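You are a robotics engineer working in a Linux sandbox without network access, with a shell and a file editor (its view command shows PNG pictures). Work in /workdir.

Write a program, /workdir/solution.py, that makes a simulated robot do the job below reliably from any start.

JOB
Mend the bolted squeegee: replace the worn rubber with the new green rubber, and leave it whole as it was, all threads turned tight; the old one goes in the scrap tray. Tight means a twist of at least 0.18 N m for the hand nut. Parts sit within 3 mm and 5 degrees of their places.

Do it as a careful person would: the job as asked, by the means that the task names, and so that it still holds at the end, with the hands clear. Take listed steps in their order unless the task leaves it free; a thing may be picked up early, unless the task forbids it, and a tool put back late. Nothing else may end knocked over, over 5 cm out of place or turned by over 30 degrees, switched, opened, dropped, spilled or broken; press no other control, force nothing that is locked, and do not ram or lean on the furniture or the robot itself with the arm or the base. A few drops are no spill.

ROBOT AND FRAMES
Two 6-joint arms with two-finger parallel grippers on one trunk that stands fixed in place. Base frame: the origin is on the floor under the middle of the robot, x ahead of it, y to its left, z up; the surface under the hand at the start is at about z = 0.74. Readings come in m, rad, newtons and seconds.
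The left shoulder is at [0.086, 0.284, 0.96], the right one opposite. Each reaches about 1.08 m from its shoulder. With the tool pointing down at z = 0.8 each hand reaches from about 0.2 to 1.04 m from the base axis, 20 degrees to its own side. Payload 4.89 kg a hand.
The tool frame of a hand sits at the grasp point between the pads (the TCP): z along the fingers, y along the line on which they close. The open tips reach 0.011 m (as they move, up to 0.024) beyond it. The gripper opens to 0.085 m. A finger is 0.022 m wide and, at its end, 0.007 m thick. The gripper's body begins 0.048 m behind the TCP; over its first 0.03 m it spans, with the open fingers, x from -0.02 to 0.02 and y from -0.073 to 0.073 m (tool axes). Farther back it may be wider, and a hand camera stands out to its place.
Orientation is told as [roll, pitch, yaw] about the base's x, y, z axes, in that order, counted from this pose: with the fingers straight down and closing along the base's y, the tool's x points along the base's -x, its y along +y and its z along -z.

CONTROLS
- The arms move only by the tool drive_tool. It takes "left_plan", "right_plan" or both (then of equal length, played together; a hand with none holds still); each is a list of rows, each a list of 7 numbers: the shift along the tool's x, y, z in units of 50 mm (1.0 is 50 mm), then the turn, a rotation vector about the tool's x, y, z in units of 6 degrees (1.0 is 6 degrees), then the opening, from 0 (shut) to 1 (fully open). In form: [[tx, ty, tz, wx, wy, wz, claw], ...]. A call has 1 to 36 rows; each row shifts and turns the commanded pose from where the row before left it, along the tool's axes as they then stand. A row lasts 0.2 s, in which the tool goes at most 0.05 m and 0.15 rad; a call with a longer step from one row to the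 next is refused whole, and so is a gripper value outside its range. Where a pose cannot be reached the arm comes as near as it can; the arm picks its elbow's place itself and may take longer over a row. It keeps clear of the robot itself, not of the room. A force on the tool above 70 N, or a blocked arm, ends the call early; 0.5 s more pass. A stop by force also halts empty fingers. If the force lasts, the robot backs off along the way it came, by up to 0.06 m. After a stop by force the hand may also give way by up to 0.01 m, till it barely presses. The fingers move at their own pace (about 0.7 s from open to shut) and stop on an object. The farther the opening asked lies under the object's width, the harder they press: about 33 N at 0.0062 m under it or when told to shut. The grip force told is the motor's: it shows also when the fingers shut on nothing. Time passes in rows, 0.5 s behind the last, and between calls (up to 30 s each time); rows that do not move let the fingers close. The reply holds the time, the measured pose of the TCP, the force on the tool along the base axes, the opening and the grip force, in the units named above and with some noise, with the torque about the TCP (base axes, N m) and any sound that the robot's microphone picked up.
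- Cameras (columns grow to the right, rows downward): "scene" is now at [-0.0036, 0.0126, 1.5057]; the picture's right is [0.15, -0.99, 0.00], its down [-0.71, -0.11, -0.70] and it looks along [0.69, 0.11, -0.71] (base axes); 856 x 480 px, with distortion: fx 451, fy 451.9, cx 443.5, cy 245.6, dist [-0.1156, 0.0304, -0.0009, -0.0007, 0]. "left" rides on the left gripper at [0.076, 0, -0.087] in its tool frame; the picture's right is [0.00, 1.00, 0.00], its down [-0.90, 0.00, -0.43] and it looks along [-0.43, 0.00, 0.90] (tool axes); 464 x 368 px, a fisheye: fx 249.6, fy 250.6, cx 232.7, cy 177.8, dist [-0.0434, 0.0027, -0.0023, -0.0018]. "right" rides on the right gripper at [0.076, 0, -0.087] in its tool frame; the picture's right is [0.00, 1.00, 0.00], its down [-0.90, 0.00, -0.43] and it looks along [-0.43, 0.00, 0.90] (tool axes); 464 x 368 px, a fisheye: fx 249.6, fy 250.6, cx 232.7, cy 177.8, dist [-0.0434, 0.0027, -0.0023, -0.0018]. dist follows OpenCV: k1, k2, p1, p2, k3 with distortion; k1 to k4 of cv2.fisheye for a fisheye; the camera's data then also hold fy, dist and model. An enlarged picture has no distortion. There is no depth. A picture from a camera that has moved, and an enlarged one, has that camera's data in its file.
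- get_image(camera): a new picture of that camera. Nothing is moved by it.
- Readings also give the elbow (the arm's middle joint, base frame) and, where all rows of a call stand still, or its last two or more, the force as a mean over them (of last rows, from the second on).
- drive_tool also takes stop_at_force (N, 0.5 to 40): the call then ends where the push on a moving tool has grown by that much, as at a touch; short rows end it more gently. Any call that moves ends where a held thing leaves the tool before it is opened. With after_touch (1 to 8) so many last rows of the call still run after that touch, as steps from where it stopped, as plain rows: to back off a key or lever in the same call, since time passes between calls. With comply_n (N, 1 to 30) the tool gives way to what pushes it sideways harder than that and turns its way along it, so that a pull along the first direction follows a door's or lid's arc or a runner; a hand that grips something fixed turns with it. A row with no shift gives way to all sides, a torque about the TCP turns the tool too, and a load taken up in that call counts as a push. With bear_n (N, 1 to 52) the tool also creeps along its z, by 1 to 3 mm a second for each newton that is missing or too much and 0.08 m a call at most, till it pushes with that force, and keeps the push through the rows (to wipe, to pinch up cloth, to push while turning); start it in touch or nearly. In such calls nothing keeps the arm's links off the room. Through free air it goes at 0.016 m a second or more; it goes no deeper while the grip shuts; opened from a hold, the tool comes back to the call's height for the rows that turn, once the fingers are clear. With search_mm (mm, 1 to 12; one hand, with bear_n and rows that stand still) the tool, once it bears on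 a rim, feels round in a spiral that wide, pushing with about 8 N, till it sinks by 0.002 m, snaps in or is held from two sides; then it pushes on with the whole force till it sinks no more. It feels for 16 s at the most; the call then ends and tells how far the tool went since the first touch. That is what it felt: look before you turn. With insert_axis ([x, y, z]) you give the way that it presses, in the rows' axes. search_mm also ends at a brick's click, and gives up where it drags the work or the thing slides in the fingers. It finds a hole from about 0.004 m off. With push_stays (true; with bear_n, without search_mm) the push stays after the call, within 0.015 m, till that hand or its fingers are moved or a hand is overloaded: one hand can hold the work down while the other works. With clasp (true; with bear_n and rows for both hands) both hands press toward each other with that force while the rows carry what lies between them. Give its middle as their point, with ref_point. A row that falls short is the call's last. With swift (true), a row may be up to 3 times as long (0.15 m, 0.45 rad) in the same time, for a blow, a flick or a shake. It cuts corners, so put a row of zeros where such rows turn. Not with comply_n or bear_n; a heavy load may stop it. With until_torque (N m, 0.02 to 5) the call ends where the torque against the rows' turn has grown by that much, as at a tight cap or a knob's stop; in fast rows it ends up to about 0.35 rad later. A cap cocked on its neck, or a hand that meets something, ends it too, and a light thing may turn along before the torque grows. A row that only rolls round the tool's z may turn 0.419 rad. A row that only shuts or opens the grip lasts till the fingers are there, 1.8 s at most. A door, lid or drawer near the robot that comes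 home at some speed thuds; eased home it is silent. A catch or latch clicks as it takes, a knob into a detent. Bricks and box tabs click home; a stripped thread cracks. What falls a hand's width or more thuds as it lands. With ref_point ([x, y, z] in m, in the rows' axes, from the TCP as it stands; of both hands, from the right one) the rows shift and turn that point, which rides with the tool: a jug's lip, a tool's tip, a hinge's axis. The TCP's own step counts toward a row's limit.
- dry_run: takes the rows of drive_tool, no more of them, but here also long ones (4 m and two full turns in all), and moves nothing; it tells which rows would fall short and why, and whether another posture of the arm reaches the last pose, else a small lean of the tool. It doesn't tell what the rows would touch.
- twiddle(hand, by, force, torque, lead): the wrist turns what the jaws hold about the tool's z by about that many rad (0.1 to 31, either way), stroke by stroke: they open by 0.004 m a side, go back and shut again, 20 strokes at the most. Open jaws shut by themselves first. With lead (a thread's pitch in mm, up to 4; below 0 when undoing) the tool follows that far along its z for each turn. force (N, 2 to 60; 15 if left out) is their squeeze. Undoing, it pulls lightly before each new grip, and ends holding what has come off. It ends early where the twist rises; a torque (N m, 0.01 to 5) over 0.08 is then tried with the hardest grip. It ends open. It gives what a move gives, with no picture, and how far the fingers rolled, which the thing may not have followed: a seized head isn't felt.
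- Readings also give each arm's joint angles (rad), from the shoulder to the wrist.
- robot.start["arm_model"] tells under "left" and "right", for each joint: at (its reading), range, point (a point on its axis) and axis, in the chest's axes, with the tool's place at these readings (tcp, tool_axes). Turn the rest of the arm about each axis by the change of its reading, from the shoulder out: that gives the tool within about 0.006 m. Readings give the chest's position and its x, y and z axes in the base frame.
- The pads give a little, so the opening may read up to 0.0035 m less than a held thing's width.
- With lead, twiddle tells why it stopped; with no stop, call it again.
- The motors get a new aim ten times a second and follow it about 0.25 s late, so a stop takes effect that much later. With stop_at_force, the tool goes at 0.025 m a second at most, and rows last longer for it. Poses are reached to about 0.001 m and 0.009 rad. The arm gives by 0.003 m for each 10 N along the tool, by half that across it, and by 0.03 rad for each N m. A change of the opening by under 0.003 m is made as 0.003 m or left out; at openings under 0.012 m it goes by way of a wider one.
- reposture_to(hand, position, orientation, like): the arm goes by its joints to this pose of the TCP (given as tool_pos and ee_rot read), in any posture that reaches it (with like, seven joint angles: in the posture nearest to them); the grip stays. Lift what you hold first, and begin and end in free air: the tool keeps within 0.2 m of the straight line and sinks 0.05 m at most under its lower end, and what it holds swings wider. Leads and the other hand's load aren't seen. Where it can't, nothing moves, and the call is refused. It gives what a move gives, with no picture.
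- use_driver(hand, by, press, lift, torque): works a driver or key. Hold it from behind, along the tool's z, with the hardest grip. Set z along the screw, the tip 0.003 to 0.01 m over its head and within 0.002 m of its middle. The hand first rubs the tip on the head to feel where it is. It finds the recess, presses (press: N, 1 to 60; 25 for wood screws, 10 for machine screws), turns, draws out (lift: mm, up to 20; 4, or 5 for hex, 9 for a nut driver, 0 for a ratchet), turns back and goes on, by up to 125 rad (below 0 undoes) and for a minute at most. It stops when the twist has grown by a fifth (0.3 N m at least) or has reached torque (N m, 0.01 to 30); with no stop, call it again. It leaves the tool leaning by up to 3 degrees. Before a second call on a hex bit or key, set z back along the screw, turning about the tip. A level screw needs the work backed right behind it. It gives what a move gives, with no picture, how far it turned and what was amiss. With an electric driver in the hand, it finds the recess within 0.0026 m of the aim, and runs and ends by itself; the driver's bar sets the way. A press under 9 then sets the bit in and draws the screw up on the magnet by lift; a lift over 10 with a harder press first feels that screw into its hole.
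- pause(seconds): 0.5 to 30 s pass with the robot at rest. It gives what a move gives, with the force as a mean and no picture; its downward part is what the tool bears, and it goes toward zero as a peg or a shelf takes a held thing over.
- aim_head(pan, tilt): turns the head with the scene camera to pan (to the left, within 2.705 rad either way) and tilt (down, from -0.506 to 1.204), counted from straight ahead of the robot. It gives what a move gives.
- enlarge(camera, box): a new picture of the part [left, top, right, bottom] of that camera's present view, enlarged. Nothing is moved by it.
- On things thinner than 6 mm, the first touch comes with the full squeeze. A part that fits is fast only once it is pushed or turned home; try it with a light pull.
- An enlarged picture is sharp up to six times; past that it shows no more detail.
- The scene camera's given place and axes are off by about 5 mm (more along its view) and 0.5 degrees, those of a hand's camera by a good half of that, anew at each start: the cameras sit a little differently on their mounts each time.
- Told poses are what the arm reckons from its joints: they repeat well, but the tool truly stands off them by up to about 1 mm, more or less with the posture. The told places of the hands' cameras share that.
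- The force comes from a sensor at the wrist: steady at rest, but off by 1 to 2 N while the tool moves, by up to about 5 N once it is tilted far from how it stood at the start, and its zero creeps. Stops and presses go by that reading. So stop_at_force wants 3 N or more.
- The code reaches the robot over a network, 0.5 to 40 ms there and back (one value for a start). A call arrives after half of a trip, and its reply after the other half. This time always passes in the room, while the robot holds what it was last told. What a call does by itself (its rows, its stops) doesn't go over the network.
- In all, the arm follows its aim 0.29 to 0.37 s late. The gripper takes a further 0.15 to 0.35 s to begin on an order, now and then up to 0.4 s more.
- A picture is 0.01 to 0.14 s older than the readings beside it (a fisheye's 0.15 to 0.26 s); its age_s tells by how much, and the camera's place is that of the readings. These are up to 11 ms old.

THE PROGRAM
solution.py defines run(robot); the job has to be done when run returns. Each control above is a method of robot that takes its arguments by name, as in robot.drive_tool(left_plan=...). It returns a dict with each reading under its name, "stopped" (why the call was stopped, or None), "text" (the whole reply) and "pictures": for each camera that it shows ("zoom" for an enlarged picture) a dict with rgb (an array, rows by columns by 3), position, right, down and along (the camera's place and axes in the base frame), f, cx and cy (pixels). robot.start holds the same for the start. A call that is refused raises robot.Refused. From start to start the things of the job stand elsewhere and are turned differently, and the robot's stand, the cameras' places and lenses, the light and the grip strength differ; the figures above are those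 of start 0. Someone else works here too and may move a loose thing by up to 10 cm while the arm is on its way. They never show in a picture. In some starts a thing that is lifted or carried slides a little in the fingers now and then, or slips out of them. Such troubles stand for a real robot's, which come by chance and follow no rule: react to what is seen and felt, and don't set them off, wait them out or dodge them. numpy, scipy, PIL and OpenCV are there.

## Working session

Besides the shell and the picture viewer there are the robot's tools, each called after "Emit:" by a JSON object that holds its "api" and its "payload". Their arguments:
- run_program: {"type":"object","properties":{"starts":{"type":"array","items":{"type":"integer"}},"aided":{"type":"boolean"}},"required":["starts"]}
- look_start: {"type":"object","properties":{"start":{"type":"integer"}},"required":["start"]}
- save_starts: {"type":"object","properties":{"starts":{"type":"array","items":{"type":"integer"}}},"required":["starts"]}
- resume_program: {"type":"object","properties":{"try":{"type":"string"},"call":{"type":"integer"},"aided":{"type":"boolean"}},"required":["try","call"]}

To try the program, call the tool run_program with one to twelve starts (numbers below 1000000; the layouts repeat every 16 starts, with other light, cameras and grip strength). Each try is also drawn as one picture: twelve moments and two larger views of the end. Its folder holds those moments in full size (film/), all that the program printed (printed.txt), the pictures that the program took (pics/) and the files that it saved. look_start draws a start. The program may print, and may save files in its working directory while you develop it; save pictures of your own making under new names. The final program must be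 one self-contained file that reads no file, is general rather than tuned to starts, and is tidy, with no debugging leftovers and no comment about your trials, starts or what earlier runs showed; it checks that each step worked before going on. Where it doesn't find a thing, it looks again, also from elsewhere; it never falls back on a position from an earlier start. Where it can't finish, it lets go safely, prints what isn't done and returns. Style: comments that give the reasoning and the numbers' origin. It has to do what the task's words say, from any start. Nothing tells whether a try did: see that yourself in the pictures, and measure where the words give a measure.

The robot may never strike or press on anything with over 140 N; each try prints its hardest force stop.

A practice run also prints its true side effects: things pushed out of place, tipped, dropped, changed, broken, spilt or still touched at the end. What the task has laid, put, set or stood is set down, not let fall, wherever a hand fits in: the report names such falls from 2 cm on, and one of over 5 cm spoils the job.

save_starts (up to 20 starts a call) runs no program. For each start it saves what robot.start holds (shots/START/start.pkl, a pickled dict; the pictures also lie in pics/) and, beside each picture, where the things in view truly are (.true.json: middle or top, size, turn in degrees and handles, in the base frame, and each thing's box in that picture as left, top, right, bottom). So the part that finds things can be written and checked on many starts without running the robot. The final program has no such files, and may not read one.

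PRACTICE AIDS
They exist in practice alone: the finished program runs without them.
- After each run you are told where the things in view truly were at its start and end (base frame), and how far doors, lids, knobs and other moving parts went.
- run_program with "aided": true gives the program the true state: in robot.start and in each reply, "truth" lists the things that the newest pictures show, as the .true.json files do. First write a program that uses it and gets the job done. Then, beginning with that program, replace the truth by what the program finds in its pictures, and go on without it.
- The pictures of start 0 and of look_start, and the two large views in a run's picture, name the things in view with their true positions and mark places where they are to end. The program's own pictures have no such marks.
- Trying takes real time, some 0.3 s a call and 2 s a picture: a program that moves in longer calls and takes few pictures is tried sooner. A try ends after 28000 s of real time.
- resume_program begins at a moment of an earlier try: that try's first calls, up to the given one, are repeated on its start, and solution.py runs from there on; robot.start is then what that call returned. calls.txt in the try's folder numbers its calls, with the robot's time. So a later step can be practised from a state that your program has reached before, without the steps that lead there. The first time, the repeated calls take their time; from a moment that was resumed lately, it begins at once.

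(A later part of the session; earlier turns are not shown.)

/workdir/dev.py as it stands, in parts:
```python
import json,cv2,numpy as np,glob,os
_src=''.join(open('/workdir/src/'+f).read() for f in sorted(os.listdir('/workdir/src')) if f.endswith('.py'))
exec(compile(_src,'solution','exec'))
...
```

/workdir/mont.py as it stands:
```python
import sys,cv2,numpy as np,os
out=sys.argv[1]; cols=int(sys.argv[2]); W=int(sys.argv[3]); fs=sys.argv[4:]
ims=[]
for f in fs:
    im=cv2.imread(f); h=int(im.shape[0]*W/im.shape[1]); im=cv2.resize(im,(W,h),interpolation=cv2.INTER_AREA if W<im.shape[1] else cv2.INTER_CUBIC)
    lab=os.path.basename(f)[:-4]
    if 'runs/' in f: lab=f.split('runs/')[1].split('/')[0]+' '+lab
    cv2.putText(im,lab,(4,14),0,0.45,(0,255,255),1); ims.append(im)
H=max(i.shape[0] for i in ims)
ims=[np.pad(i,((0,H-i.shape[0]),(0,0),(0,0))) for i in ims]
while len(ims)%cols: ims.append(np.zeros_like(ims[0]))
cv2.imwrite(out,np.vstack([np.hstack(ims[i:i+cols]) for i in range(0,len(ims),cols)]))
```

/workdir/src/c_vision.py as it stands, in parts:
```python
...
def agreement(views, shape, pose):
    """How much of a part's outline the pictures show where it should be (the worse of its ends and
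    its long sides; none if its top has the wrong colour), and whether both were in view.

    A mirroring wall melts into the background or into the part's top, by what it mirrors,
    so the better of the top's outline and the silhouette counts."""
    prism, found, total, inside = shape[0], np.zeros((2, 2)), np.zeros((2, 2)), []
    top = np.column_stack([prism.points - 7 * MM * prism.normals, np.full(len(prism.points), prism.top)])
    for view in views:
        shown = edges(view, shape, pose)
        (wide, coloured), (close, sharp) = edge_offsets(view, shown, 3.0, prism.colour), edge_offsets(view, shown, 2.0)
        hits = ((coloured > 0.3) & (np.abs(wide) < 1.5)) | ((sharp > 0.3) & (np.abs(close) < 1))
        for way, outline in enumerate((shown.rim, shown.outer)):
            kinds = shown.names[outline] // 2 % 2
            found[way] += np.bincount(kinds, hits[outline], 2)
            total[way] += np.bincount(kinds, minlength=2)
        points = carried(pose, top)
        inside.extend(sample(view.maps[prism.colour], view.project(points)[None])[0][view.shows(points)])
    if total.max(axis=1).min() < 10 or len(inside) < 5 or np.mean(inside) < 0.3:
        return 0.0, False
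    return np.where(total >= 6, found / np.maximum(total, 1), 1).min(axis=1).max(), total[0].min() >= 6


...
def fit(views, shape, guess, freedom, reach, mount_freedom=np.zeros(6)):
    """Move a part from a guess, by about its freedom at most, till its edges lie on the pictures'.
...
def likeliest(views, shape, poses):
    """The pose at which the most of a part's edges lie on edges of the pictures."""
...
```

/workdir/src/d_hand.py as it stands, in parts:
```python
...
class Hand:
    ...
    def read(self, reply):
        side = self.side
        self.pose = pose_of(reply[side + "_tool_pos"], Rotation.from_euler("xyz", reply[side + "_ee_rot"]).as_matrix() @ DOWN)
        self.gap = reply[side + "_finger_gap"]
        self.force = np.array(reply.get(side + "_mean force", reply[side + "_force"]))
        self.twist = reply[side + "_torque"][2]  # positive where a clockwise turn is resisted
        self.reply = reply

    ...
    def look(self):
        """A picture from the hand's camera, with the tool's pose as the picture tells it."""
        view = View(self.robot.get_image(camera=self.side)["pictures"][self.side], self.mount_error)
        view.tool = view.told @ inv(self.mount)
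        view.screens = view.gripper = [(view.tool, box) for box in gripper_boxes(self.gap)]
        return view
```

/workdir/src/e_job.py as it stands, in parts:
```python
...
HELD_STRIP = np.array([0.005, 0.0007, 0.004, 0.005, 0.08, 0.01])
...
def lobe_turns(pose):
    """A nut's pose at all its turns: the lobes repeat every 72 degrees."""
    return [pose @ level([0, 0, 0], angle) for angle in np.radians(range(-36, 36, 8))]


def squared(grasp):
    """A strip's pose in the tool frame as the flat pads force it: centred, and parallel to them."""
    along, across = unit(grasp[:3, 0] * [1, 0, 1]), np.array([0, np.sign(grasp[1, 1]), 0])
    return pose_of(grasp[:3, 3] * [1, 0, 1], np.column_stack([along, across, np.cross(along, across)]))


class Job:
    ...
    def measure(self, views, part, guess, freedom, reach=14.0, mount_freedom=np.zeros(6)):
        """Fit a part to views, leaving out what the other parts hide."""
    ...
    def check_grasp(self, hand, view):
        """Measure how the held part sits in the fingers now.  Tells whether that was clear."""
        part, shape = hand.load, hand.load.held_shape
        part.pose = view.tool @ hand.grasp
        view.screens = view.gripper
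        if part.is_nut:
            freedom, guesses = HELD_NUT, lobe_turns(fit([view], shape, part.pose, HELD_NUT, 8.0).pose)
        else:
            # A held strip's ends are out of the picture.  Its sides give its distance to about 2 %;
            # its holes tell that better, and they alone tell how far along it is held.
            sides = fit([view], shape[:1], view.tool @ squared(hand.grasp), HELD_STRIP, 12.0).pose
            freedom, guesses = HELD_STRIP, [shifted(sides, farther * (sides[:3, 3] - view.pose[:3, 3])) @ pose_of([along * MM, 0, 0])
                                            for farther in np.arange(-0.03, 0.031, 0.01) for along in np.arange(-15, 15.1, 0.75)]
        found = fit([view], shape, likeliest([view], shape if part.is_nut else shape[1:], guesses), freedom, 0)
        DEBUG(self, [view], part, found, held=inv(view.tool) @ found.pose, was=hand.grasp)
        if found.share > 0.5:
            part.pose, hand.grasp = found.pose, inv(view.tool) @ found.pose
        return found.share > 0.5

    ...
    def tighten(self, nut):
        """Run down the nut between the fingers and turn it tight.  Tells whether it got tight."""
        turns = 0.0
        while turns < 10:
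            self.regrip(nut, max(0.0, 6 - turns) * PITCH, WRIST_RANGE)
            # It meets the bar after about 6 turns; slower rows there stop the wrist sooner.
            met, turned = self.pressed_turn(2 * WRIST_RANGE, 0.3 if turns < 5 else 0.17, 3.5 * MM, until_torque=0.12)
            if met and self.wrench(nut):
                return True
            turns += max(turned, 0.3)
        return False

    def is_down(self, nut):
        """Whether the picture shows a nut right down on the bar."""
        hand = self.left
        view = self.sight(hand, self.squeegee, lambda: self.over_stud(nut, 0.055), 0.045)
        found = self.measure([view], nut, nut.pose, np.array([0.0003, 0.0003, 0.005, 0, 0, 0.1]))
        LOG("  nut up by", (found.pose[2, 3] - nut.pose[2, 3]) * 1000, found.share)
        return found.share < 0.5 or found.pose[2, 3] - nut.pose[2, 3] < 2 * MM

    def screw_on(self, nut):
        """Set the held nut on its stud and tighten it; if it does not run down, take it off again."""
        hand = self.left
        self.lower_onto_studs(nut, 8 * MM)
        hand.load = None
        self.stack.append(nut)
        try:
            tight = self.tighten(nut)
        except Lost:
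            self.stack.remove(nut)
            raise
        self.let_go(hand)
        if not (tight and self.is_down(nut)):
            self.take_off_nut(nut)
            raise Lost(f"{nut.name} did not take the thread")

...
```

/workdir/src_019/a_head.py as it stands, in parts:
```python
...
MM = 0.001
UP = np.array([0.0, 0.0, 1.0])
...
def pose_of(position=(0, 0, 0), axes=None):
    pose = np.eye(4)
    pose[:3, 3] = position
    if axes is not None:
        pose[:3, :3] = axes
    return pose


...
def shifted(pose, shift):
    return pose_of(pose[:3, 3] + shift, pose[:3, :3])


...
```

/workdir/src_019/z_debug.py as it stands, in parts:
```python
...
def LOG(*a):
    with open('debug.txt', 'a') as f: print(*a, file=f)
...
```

```bash
cd /workdir && for s in 20 21 24 25 27 30; do echo "#### $s"; grep -E "wrench|nut up|LOST" runs/020_start$s/debug.txt; done; echo; grep -vE "fit[0-9]" runs/020_start27/debug.txt | sed -n 1,70p
```

```text
#### 20
  wrench [0.   0.05 0.03 0.06 0.16 0.15 0.15 0.26 0.25 0.2  0.19 0.19 0.09 0.31] [-3.3 -2.1  8.6]
  nut up by 0.2892034483722439 0.7666666666666667
  wrench [0.   0.06 0.1  0.09 0.1  0.16 0.19 0.23 0.22 0.16 0.15 0.13 0.09 0.29 0.4 ] [-1.6 -0.1  6.2]
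  nut up by -0.0858389558630046 0.8
  wrench [ 0.    0.02  0.11  0.03 -0.01  0.01  0.09  0.11  0.28  0.28  0.31] [-0.6 -2.3  6. ]
  nut up by -0.11857391489233926 0.8333333333333334
#### 21
  wrench [0.   0.01 0.03 0.03 0.03 0.02 0.04 0.13 0.15 0.19 0.17 0.25 0.24 0.31] [-2.8  0.9  9.2]
  nut up by -0.20863601368237283 0.8666666666666667
  wrench [0.   0.03 0.05 0.08 0.1  0.07 0.11 0.13 0.2  0.22 0.26 0.25 0.47] [-1.3 -1.2  6.3]
  nut up by -0.16726179954074105 0.7666666666666667
LOST the fingers did not close on the hand nut 3 922.6 [0.54 0.08 0.77] None
  wrench [0.   0.07 0.05 0.08 0.15 0.17 0.19 0.27 0.28 0.25 0.32] [-4.7  1.  13. ]
  nut up by -0.19471336571208475 0.8666666666666667
#### 24
  wrench [0.   0.03 0.02 0.03 0.07 0.06 0.13 0.15 0.2  0.2  0.22 0.29 0.28 0.3 ] [-1.4  0.3 10.2]
  nut up by -0.25595679420986617 0.9
  wrench [0.   0.1  0.02 0.05 0.09 0.11 0.19 0.26 0.23 0.23 0.3 ] [-5.4  0.5 12.5]
  nut up by -0.32321196340001634 0.9666666666666667
  wrench [0.   0.04 0.09 0.02 0.04 0.06 0.14 0.13 0.07 0.17 0.24 0.25 0.08 0.34] [-1.2  0.4  6.9]
  nut up by -0.35423572951165383 0.8666666666666667
#### 25
  wrench [0.   0.09 0.02 0.09 0.22 0.16 0.23 0.28 0.33] [-4.   0.9 10.5]
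  nut up by -0.25927595990593577 0.8666666666666667
  wrench [ 0.   -0.02  0.    0.03  0.14  0.08  0.17  0.28  0.31] [-1.8  0.9 10.5]
  nut up by -2.538183607265432 0.4230769230769231
  wrench [0.   0.05 0.04 0.02 0.02 0.06 0.21 0.25 0.23 0.21 0.34] [-2.   0.5  8.5]
  nut up by -0.6876657893361005 1.0
#### 27
  wrench [0.   0.02 0.03 0.05 0.08 0.17 0.2  0.17 0.19 0.24 0.26 0.33] [-2.9 -0.3  9.5]
  nut up by -0.7166465691786916 0.7333333333333333
  wrench [0.   0.08 0.08 0.23 0.26 0.28 0.29 0.35] [-1.5  0.9  9.6]
  nut up by -0.3882238481544009 0.6666666666666666
  wrench [0.   0.08 0.01 0.07 0.16 0.12 0.21 0.13 0.04 0.24 0.29 0.34] [-1.  -1.3  9.8]
  nut up by -0.06575437179523469 0.9666666666666667
#### 30
  wrench [ 0.    0.02  0.02  0.02  0.07  0.12 -0.03  0.14  0.18  0.16  0.23  0.22  0.32] [-0.8 -2.2  8.6]
  nut up by -0.5103289413682655 0.9666666666666667
  wrench [0.   0.05 0.05 0.08 0.12 0.19 0.12 0.07 0.19 0.24 0.33] [-0.5 -1.6  7. ]
  nut up by -12.799181750655531 0.5
  wrench [0.   0.08 0.04 0.01 0.09 0.06 0.18 0.13 0.23 0.24 0.3 ] [-1.6  0.7  9.4]
  nut up by 0.2159232001612832 0.8

== look round 0.0
table 0.7401166691169264 [0.3 0.3 0.9]
mount [ 76.38  -0.01 -86.95] [-1.54  0.51  1.47] [ 0.07  0.27 -0.41]
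== take off hand nut 1 53.4
  regrip [0.4 1.3 1. ] -108.1 (np.float64(0.13), 0.01)
  turn -1.2 [-3.3  0.7 10. ] [0.03, 0.09, -0.03] 
  regrip [ 0.6  0.4 -0.3] -108.1 (np.float64(0.17), -0.01)
  regrip [ 0.5  0.1 -0.9] -108.1 (np.float64(0.16), 0.0)
  regrip [ 0.3  0.5 -1.8] -108.0 (np.float64(0.21), 0.0)
  regrip [0.4 0.5 0. ] -108.1 (np.float64(0.41), 0.02)
  regrip [ 1.   0.6 -0.9] -108.3 (np.float64(0.33), 0.01)
  regrip [ 0.3  1.  -0.8] -108.3 (np.float64(0.43), 0.02)
  pull 6.462580338795733 -0.26
== take off hand nut 2 155.2
  regrip [ 0.2 -0.1 -0.7] -108.4 (np.float64(0.46), 0.01)
  turn -1.19 [-3.6  2.2 11. ] [0.0, -0.18, -0.03] 
  regrip [ 0.5 -0.5 -0.8] -108.3 (np.float64(0.5), 0.0)
  regrip [ 0.1 -0.3 -1.7] -108.4 (np.float64(0.36), 0.0)
  regrip [-0.1  0.3 -0.5] -108.5 (np.float64(0.54), 0.01)
  regrip [-0.3  0.5 -1.1] -108.2 (np.float64(0.4), 0.01)
  regrip [-0.2  0.2 -0.3] -107.8 (np.float64(0.41), 0.0)
  regrip [ 0.3  0.1 -1. ] -107.3 (np.float64(0.41), 0.0)
  pull 6.460844994364944 -0.27999999999999997
== take off hand nut 3 256.1
  regrip [ 0.1 -1.1  0. ] -107.1 (np.float64(0.72), 0.02)
  turn -1.2 [-2.6  0.3  7.7] [0.06, 0.1, -0.01] 
  regrip [ 0.3 -0.  -0.6] -107.2 (np.float64(0.3), -0.01)
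  regrip [ 0.4 -0.6 -1.5] -107.1 (np.float64(0.41), 0.0)
  regrip [ 0.   0.5 -0.4] -107.1 (np.float64(0.51), 0.0)
  regrip [ 0.3 -0.1 -0.7] -106.9 (np.float64(0.61), 0.01)
  regrip [ 0.6 -0.1 -1.4] -106.8 (np.float64(0.37), 0.02)
  regrip [ 0.4 -0.7 -0.7] -106.6 (np.float64(0.43), 0.01)
  pull 6.460985615089363 -0.51
== take off the clamp bar 364.5
== put the worn rubber in the scrap tray 392.6
mount [ 76.38   0.06 -86.56] [ 1.18  1.04 -1.07] [-0.22  0.44  0.03]
  in tray [112.84  24.61  12.07]
== put on the green rubber 432.6
  sunk 0 6.9 [-0.16  0.61] 0.07 [ 0.6  0.1 -0.1] False
  seated 29.73279348450808 [0.2 0.5 2.3] True
  off seat 1.4715207911479893
== put on the clamp bar 586.4
  sunk 0 7.0 [-0.05 -0.11] 0.14 [ 0.8  0.4 -0.1] False
  seated 21.411774167608534 [ 0.3 -0.5  1.8] True
  off seat 0.6830234314661128
== put on and tighten hand nut 1 636.1
  sunk 0 0.8 [0.28 0.08] -0.36 [0.1 0.1 1.4] True
  sunk 1 4.9 [-0.25 -0.92] 0.15 [0.1 0.1 1.3] True
  regrip [ 1.6 -0.2 -1. ] -106.8 (np.float64(0.73), 0.0)
  turn 5.8 [ 2.2 -2.   6.2] [0.32, 0.12, 0.03] 
  regrip [1.1 0.3 2.6] -107.3 (np.float64(0.65), 0.01)
  turn 5.79 [ 2.8 -1.2  2. ] [0.3, 0.1, 0.02] 
  regrip [0.8 0.2 1.9] -107.4 (np.float64(0.38), 0.0)
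  turn 5.8 [3.4 0.8 4.1] [0.23, 0.13, 0.02] 
  regrip [1.2 0.3 2.2] -107.8 (np.float64(0.44), 0.0)
  turn 5.79 [-0.6 -0.6  4. ] [0.1, 0.12, 0.02] 
  regrip [0.4 0.  2.6] -108.0 (np.float64(0.69), 0.01)
  turn 5.79 [-0.9 -0.2  4.5] [0.06, 0.11, 0.01] 
  regrip [0.5 0.2 2.5] -108.0 (np.float64(0.62), 0.01)
  turn 5.79 [-0.6  0.1  4.4] [0.02, 0.16, 0.02] 
  regrip [ 0.3 -0.3  2.8] -108.1 (np.float64(0.28), 0.0)
  turn 3.52 [ 0.6 -0.8  1.5] [-0.11, 0.27, -0.34] stopped in row 23 (left hand): the torque grew by the amount asked; th
  regrip [0.6 0.1 0.5] -104.2 (np.float64(0.31), 0.01)
  wrench [0.   0.02 0.03 0.05 0.08 0.17 0.2  0.17 0.19 0.24 0.26 0.33] [-2.9 -0.3  9.5]
  nut up by -0.7166465691786916 0.7333333333333333
== put on and tighten hand nut 2 793.0
  sunk 0 4.9 [ 0.23 -0.46] 0.21 [ 0.2 -0.6  0.9] True
  regrip [-2.2  0.2 -0.4] -104.2 (np.float64(0.67), 0.0)
  turn 5.8 [ 2.2 -1.   5.7] [0.1, 0.14, 0.03] 
  regrip [ 0.7 -0.1  2.6] -104.3 (np.float64(0.62), 0.0)
```

View /workdir/runs/020_start27/film.png

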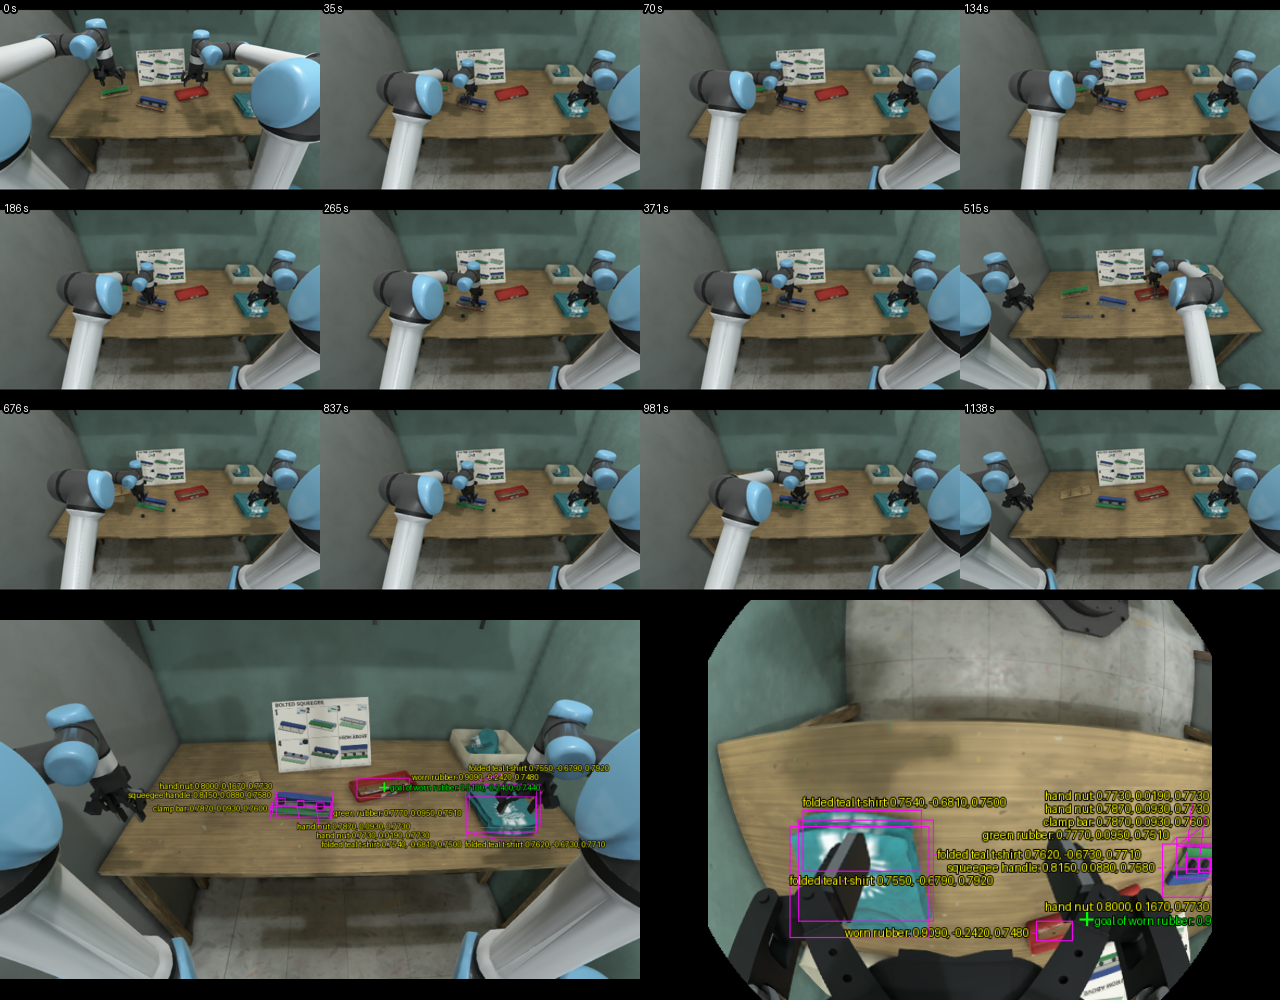

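```bash
cd /workdir && for s in 28 31 24; do echo "#### $s"; sed -n '/== put the worn/,/== put on the green/p' runs/020_start$s/debug.txt | cut -c1-170; done; echo; for s in 2? 30 31; do :; done; grep -h "sunk" runs/020_start*/debug.txt | awk '{print $2}' | sort -n | uniq -c; grep -h "sunk" runs/020_start*/debug.txt | awk '$3>3.5 && $3<6.2' | cut -c1-50 | tr -d '[]' | awk '{n++; x+=$4; y+=$5} END {print n, x/n, y/n}'
```

```text
#### 28
== put the worn rubber in the scrap tray 387.2
  fit29 squeegee n1 share 1.00  [826.56 106.82 741.02] yaw -37.45 tilt 0.0
  fit30 worn rubber n1 share 0.47 NOEND [818.52  97.58 787.5 ] yaw -37.69 tilt 0.3 held [ 0.1   0.19 22.2 ] change [-0.89  0.19  0.38] [-0.03  0.29  0.11]
  fit31 worn rubber n1 share 0.93  [658.77 -87.79 741.02] yaw -89.93 tilt 0.0
  fit32 worn rubber n8 share 0.91  [659.   -88.78 741.02] yaw -90.08 tilt 0.0
mount [ 76.32   0.03 -86.59] [ 0.54 -0.5  -4.57] [-0.13 -0.13  0.17]
  fit33 worn rubber n2 share 0.87  [659.12 -88.88 740.63] yaw -90.08 tilt 0.9
  fit34 worn rubber n2 share 0.86  [658.96 -88.9  741.02] yaw -90.08 tilt 0.0
  fit35 worn rubber n1 share 0.60 NOEND [659.05 -89.44 789.38] yaw -90.54 tilt 0.1 held [ 1.74  0.26 22.95] change [ 1.   -0.26  0.93] [ 0.05  0.04 -0.59]
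  fit36 scrap tray n1 share 0.51  [ 902.19 -209.97  741.02] yaw 84.57 tilt 0.0
  fit37 scrap tray n1 share 0.51  [ 902.25 -210.01  741.02] yaw 84.54 tilt 0.0
  fit38 scrap tray n1 share 0.48 NOEND [ 894.64 -287.37  741.02] yaw 84.98 tilt 0.0
  fit39 scrap tray n1 share 0.13  [ 888.9  -353.96  741.02] yaw 85.31 tilt 0.0
  fit40 scrap tray n1 share 1.00  [ 901.71 -209.8   741.02] yaw 84.11 tilt 0.0
  fit41 scrap tray n1 share 1.00  [ 901.84 -209.74  741.02] yaw 84.05 tilt 0.0
  fit42 worn rubber n2 share 0.87  [ 902.88 -208.94  745.36] yaw -95.59 tilt 0.3
  fit43 scrap tray n1 share 1.00  [ 901.91 -209.91  741.02] yaw 84.18 tilt 0.0
  in tray [111.16  26.32  12.34]
== put on the green rubber 423.8
#### 31
== put the worn rubber in the scrap tray 375.2
  fit30 squeegee n1 share 1.00  [792.15 234.87 740.12] yaw -134.42 tilt 0.0
  fit31 worn rubber n1 share 0.67 NOEND [781.85 241.75 787.42] yaw -135.12 tilt 1.0 held [ 1.73  0.35 21.29] change [ 2.05 -0.35  2.  ] [-0.03 -0.89 -0.74]
  fit32 worn rubber n1 share 0.92  [571.    32.32 740.12] yaw -89.78 tilt 0.0
  fit33 worn rubber n8 share 0.86  [570.52  30.51 740.12] yaw -89.68 tilt 0.0
mount [ 76.43   0.03 -86.63] [ 0.53 -0.79 -2.52] [ 0.04  0.08 -0.09]
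  fit34 worn rubber n2 share 0.91  [570.63  30.53 739.76] yaw -89.64 tilt 0.2
  fit35 worn rubber n2 share 0.86  [570.53  30.45 740.12] yaw -89.62 tilt 0.0
  fit36 worn rubber n1 share 0.87 NOEND [570.    21.06 794.01] yaw -89.86 tilt 0.6 held [ 8.53  0.9  18.06] change [ 8.77 -0.9   6.32] [-0.01  0.66  0.33]
  fit37 scrap tray n1 share 0.60  [ 900.53 -123.84  740.12] yaw 89.22 tilt 0.0
  fit38 scrap tray n1 share 0.60  [ 900.58 -123.86  740.12] yaw 89.18 tilt 0.0
  fit39 scrap tray n1 share 0.52 NOEND [ 898.98 -212.08  740.12] yaw 89.67 tilt 0.0
  fit40 scrap tray n1 share 0.36 NOEND [ 968.47 -204.64  740.12] yaw 178.56 tilt 0.0
  fit41 scrap tray n1 share 1.00  [ 900.03 -123.69  740.12] yaw 88.38 tilt 0.0
  fit42 worn rubber n2 share 0.93  [ 900.66 -114.06  744.  ] yaw -91.43 tilt 0.1
  fit43 scrap tray n1 share 1.00  [ 900.94 -123.68  740.12] yaw 88.70 tilt 0.0
  in tray [119.65  24.74  11.88]
== put on the green rubber 414.4
#### 24
== put the worn rubber in the scrap tray 398.0
  fit30 squeegee n1 share 1.00  [878.19 199.65 740.12] yaw -61.83 tilt 0.0
  fit31 worn rubber n1 share 0.59 NOEND [867.51 196.11 787.86] yaw -61.29 tilt 0.9 held [ 1.01 -0.27 21.27] change [-1.41 -0.27  1.91] [-0.04  0.88  0.24]
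  fit32 worn rubber n1 share 0.94  [721.95 -31.46 740.12] yaw -90.35 tilt 0.0
  fit33 worn rubber n8 share 0.89  [720.54 -30.33 740.12] yaw -90.59 tilt 0.0
mount [ 76.33   0.08 -86.62] [2.42 0.09 1.2 ] [-0.25 -0.05  0.28]
  fit34 worn rubber n2 share 0.92  [720.68 -30.25 739.81] yaw -90.63 tilt 1.2
  fit35 worn rubber n2 share 0.91  [720.51 -30.27 740.12] yaw -90.62 tilt 0.0
  fit36 worn rubber n1 share 0.59 NOEND [720.23 -30.86 786.78] yaw -90.92 tilt 0.3 held [ 0.57  0.41 22.18] change [ 0.75 -0.41  1.2 ] [-0.04 -0.34  0.05]
  fit37 scrap tray n1 share 1.00  [995.41 -92.82 740.12] yaw 75.42 tilt 0.0
  fit38 worn rubber n2 share 0.85  [1004.55  -95.99  744.6 ] yaw -105.47 tilt 0.1
  fit39 scrap tray n1 share 0.99  [991.85 -92.36 740.12] yaw 74.06 tilt 0.0
  in tray [110.2   39.13  12.48]
== put on the green rubber 434.1

     60 0
     14 1
      5 2
      3 3
      1 4
      1 5
36 0.0230556 -0.213333
```

```bash
cd /workdir && python mont.py /tmp/m.jpg 2 700 runs/020_start28/fit036.jpg runs/020_start31/fit037.jpg runs/020_start31/fit036.jpg runs/020_start28/fit030.jpg
```

```text
(no output)
```

View /tmp/m.jpg

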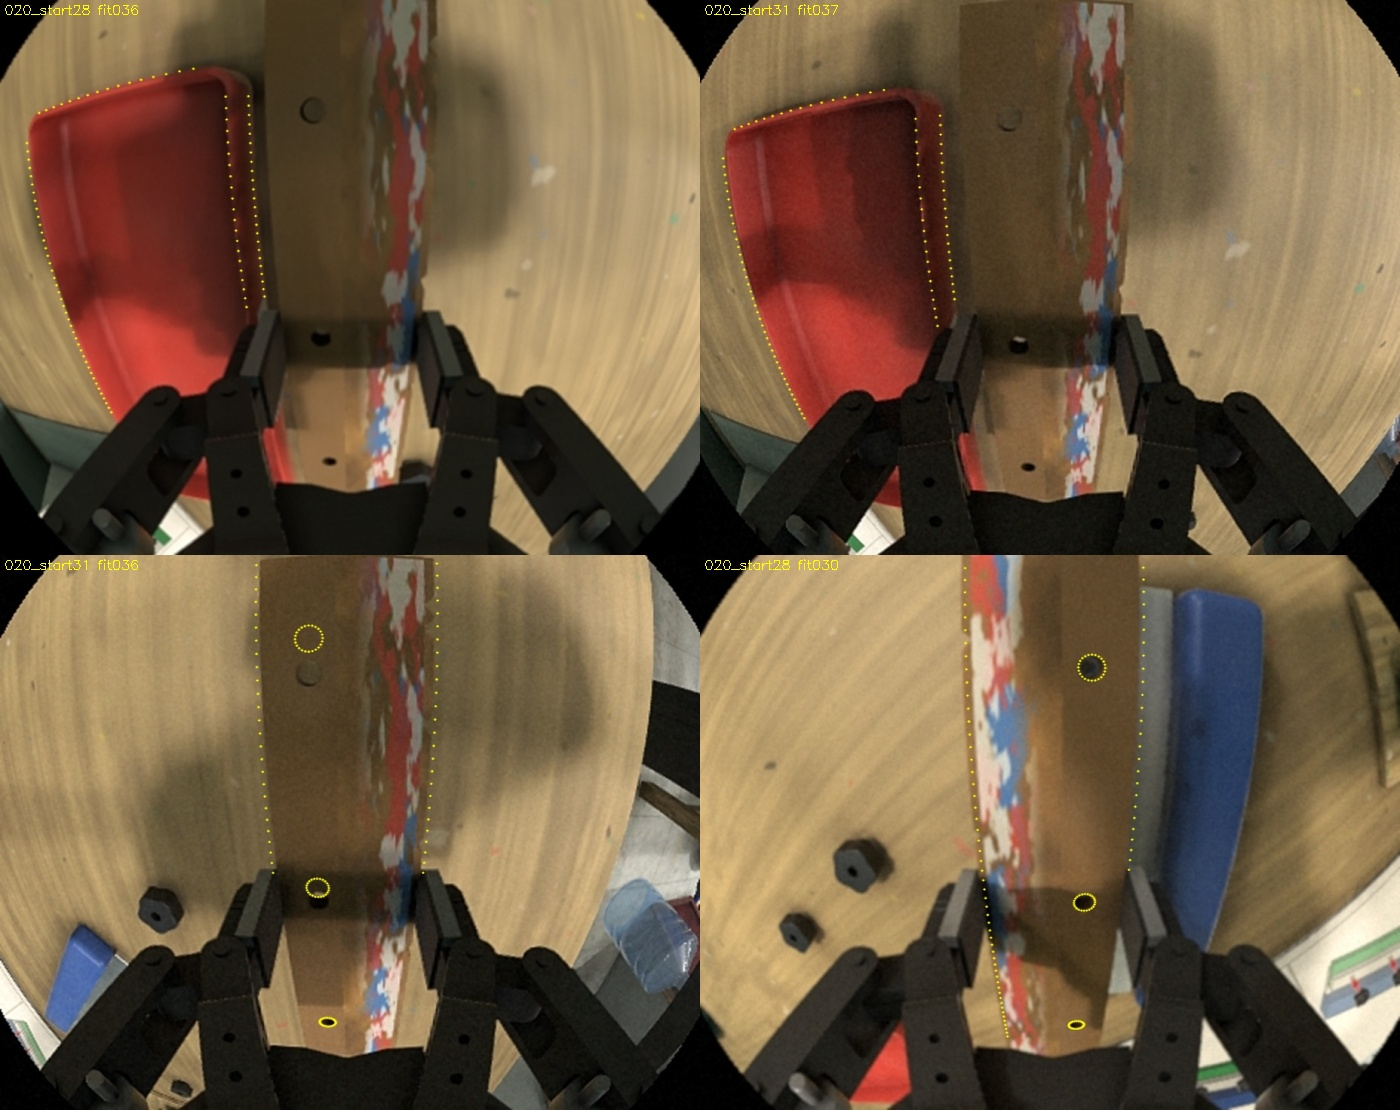

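```bash
cd /workdir && cat > ed.py <<'EOF'
def sub(path, old, new):
    path = '/workdir/src/' + {'a':'a_head.py','b':'b_shapes.py','c':'c_vision.py','d':'d_hand.py','e':'e_job.py'}[path]
    s = open(path).read()
    assert s.count(old) == 1, (path, old, s.count(old))
    open(path, 'w').write(s.replace(old, new))
def between(path, start, end, new):
    path = '/workdir/src/' + {'a':'a_head.py','b':'b_shapes.py','c':'c_vision.py','d':'d_hand.py','e':'e_job.py'}[path]
    s = open(path).read()
    assert s.count(start) == 1, (start, s.count(start))
    a = s.index(start); b = s.index(end, a)
    open(path, 'w').write(s[:a] + new + s[b:])
EOF
python - <<'EOF'
from ed import *
sub('c', '''    A mirroring wall melts into the background or into the part's top, by what it mirrors,
    so the better of the top's outline and the silhouette counts."""''',
'''    A wall may melt into the background or into the part's top, by shadow or by what it
    mirrors, so the better of the silhouette and the top's outline counts."""''')
sub('c', "enumerate((shown.rim, shown.outer)):", "enumerate((shown.outer, shown.outer if prism.rounding else shown.names < 4)):")
sub('e', '''            sides = fit([view], shape[:1], view.tool @ squared(hand.grasp), HELD_STRIP, 12.0).pose
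            freedom, guesses = HELD_STRIP, [shifted(sides, farther * (sides[:3, 3] - view.pose[:3, 3])) @ pose_of([along * MM, 0, 0])
                                            for farther in np.arange(-0.03, 0.031, 0.01) for along in np.arange(-15, 15.1, 0.75)]''',
'''            taken = view.tool @ squared(hand.grasp)
            sides = fit([view], shape[:1], taken, HELD_STRIP, 12.0).pose
            distances = [taken] + [shifted(sides, share * (sides[:3, 3] - view.pose[:3, 3])) for share in np.arange(-0.03, 0.031, 0.01)]
            freedom, guesses = HELD_STRIP, [pose @ pose_of([along * MM, 0, 0]) for pose in distances for along in np.arange(-15, 15.1, 0.75)]''')
between('e', "        found = self.measure([view], nut, nut.pose, np.array([0.0003", "    def screw_on(", '''        view.screens = view.gripper
        seen = likeliest([view], nut.shape, [shifted(pose, up * MM * UP) for up in range(-1, 8) for pose in lobe_turns(nut.pose)])
        LOG("  nut up by", (seen[2, 3] - nut.pose[2, 3]) * 1000, agreement([view], nut.shape, seen))
        return seen[2, 3] - nut.pose[2, 3] < 2.5 * MM

''')
sub('e', "0.3 if turns < 5 else 0.17, 3.5 * MM, until_torque=0.12)", "0.3 if turns < 5 else 0.09, 4 * MM, until_torque=0.12)")
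EOF
./build.sh; python -c "import solution"
```

```text
1258 solution.py
```

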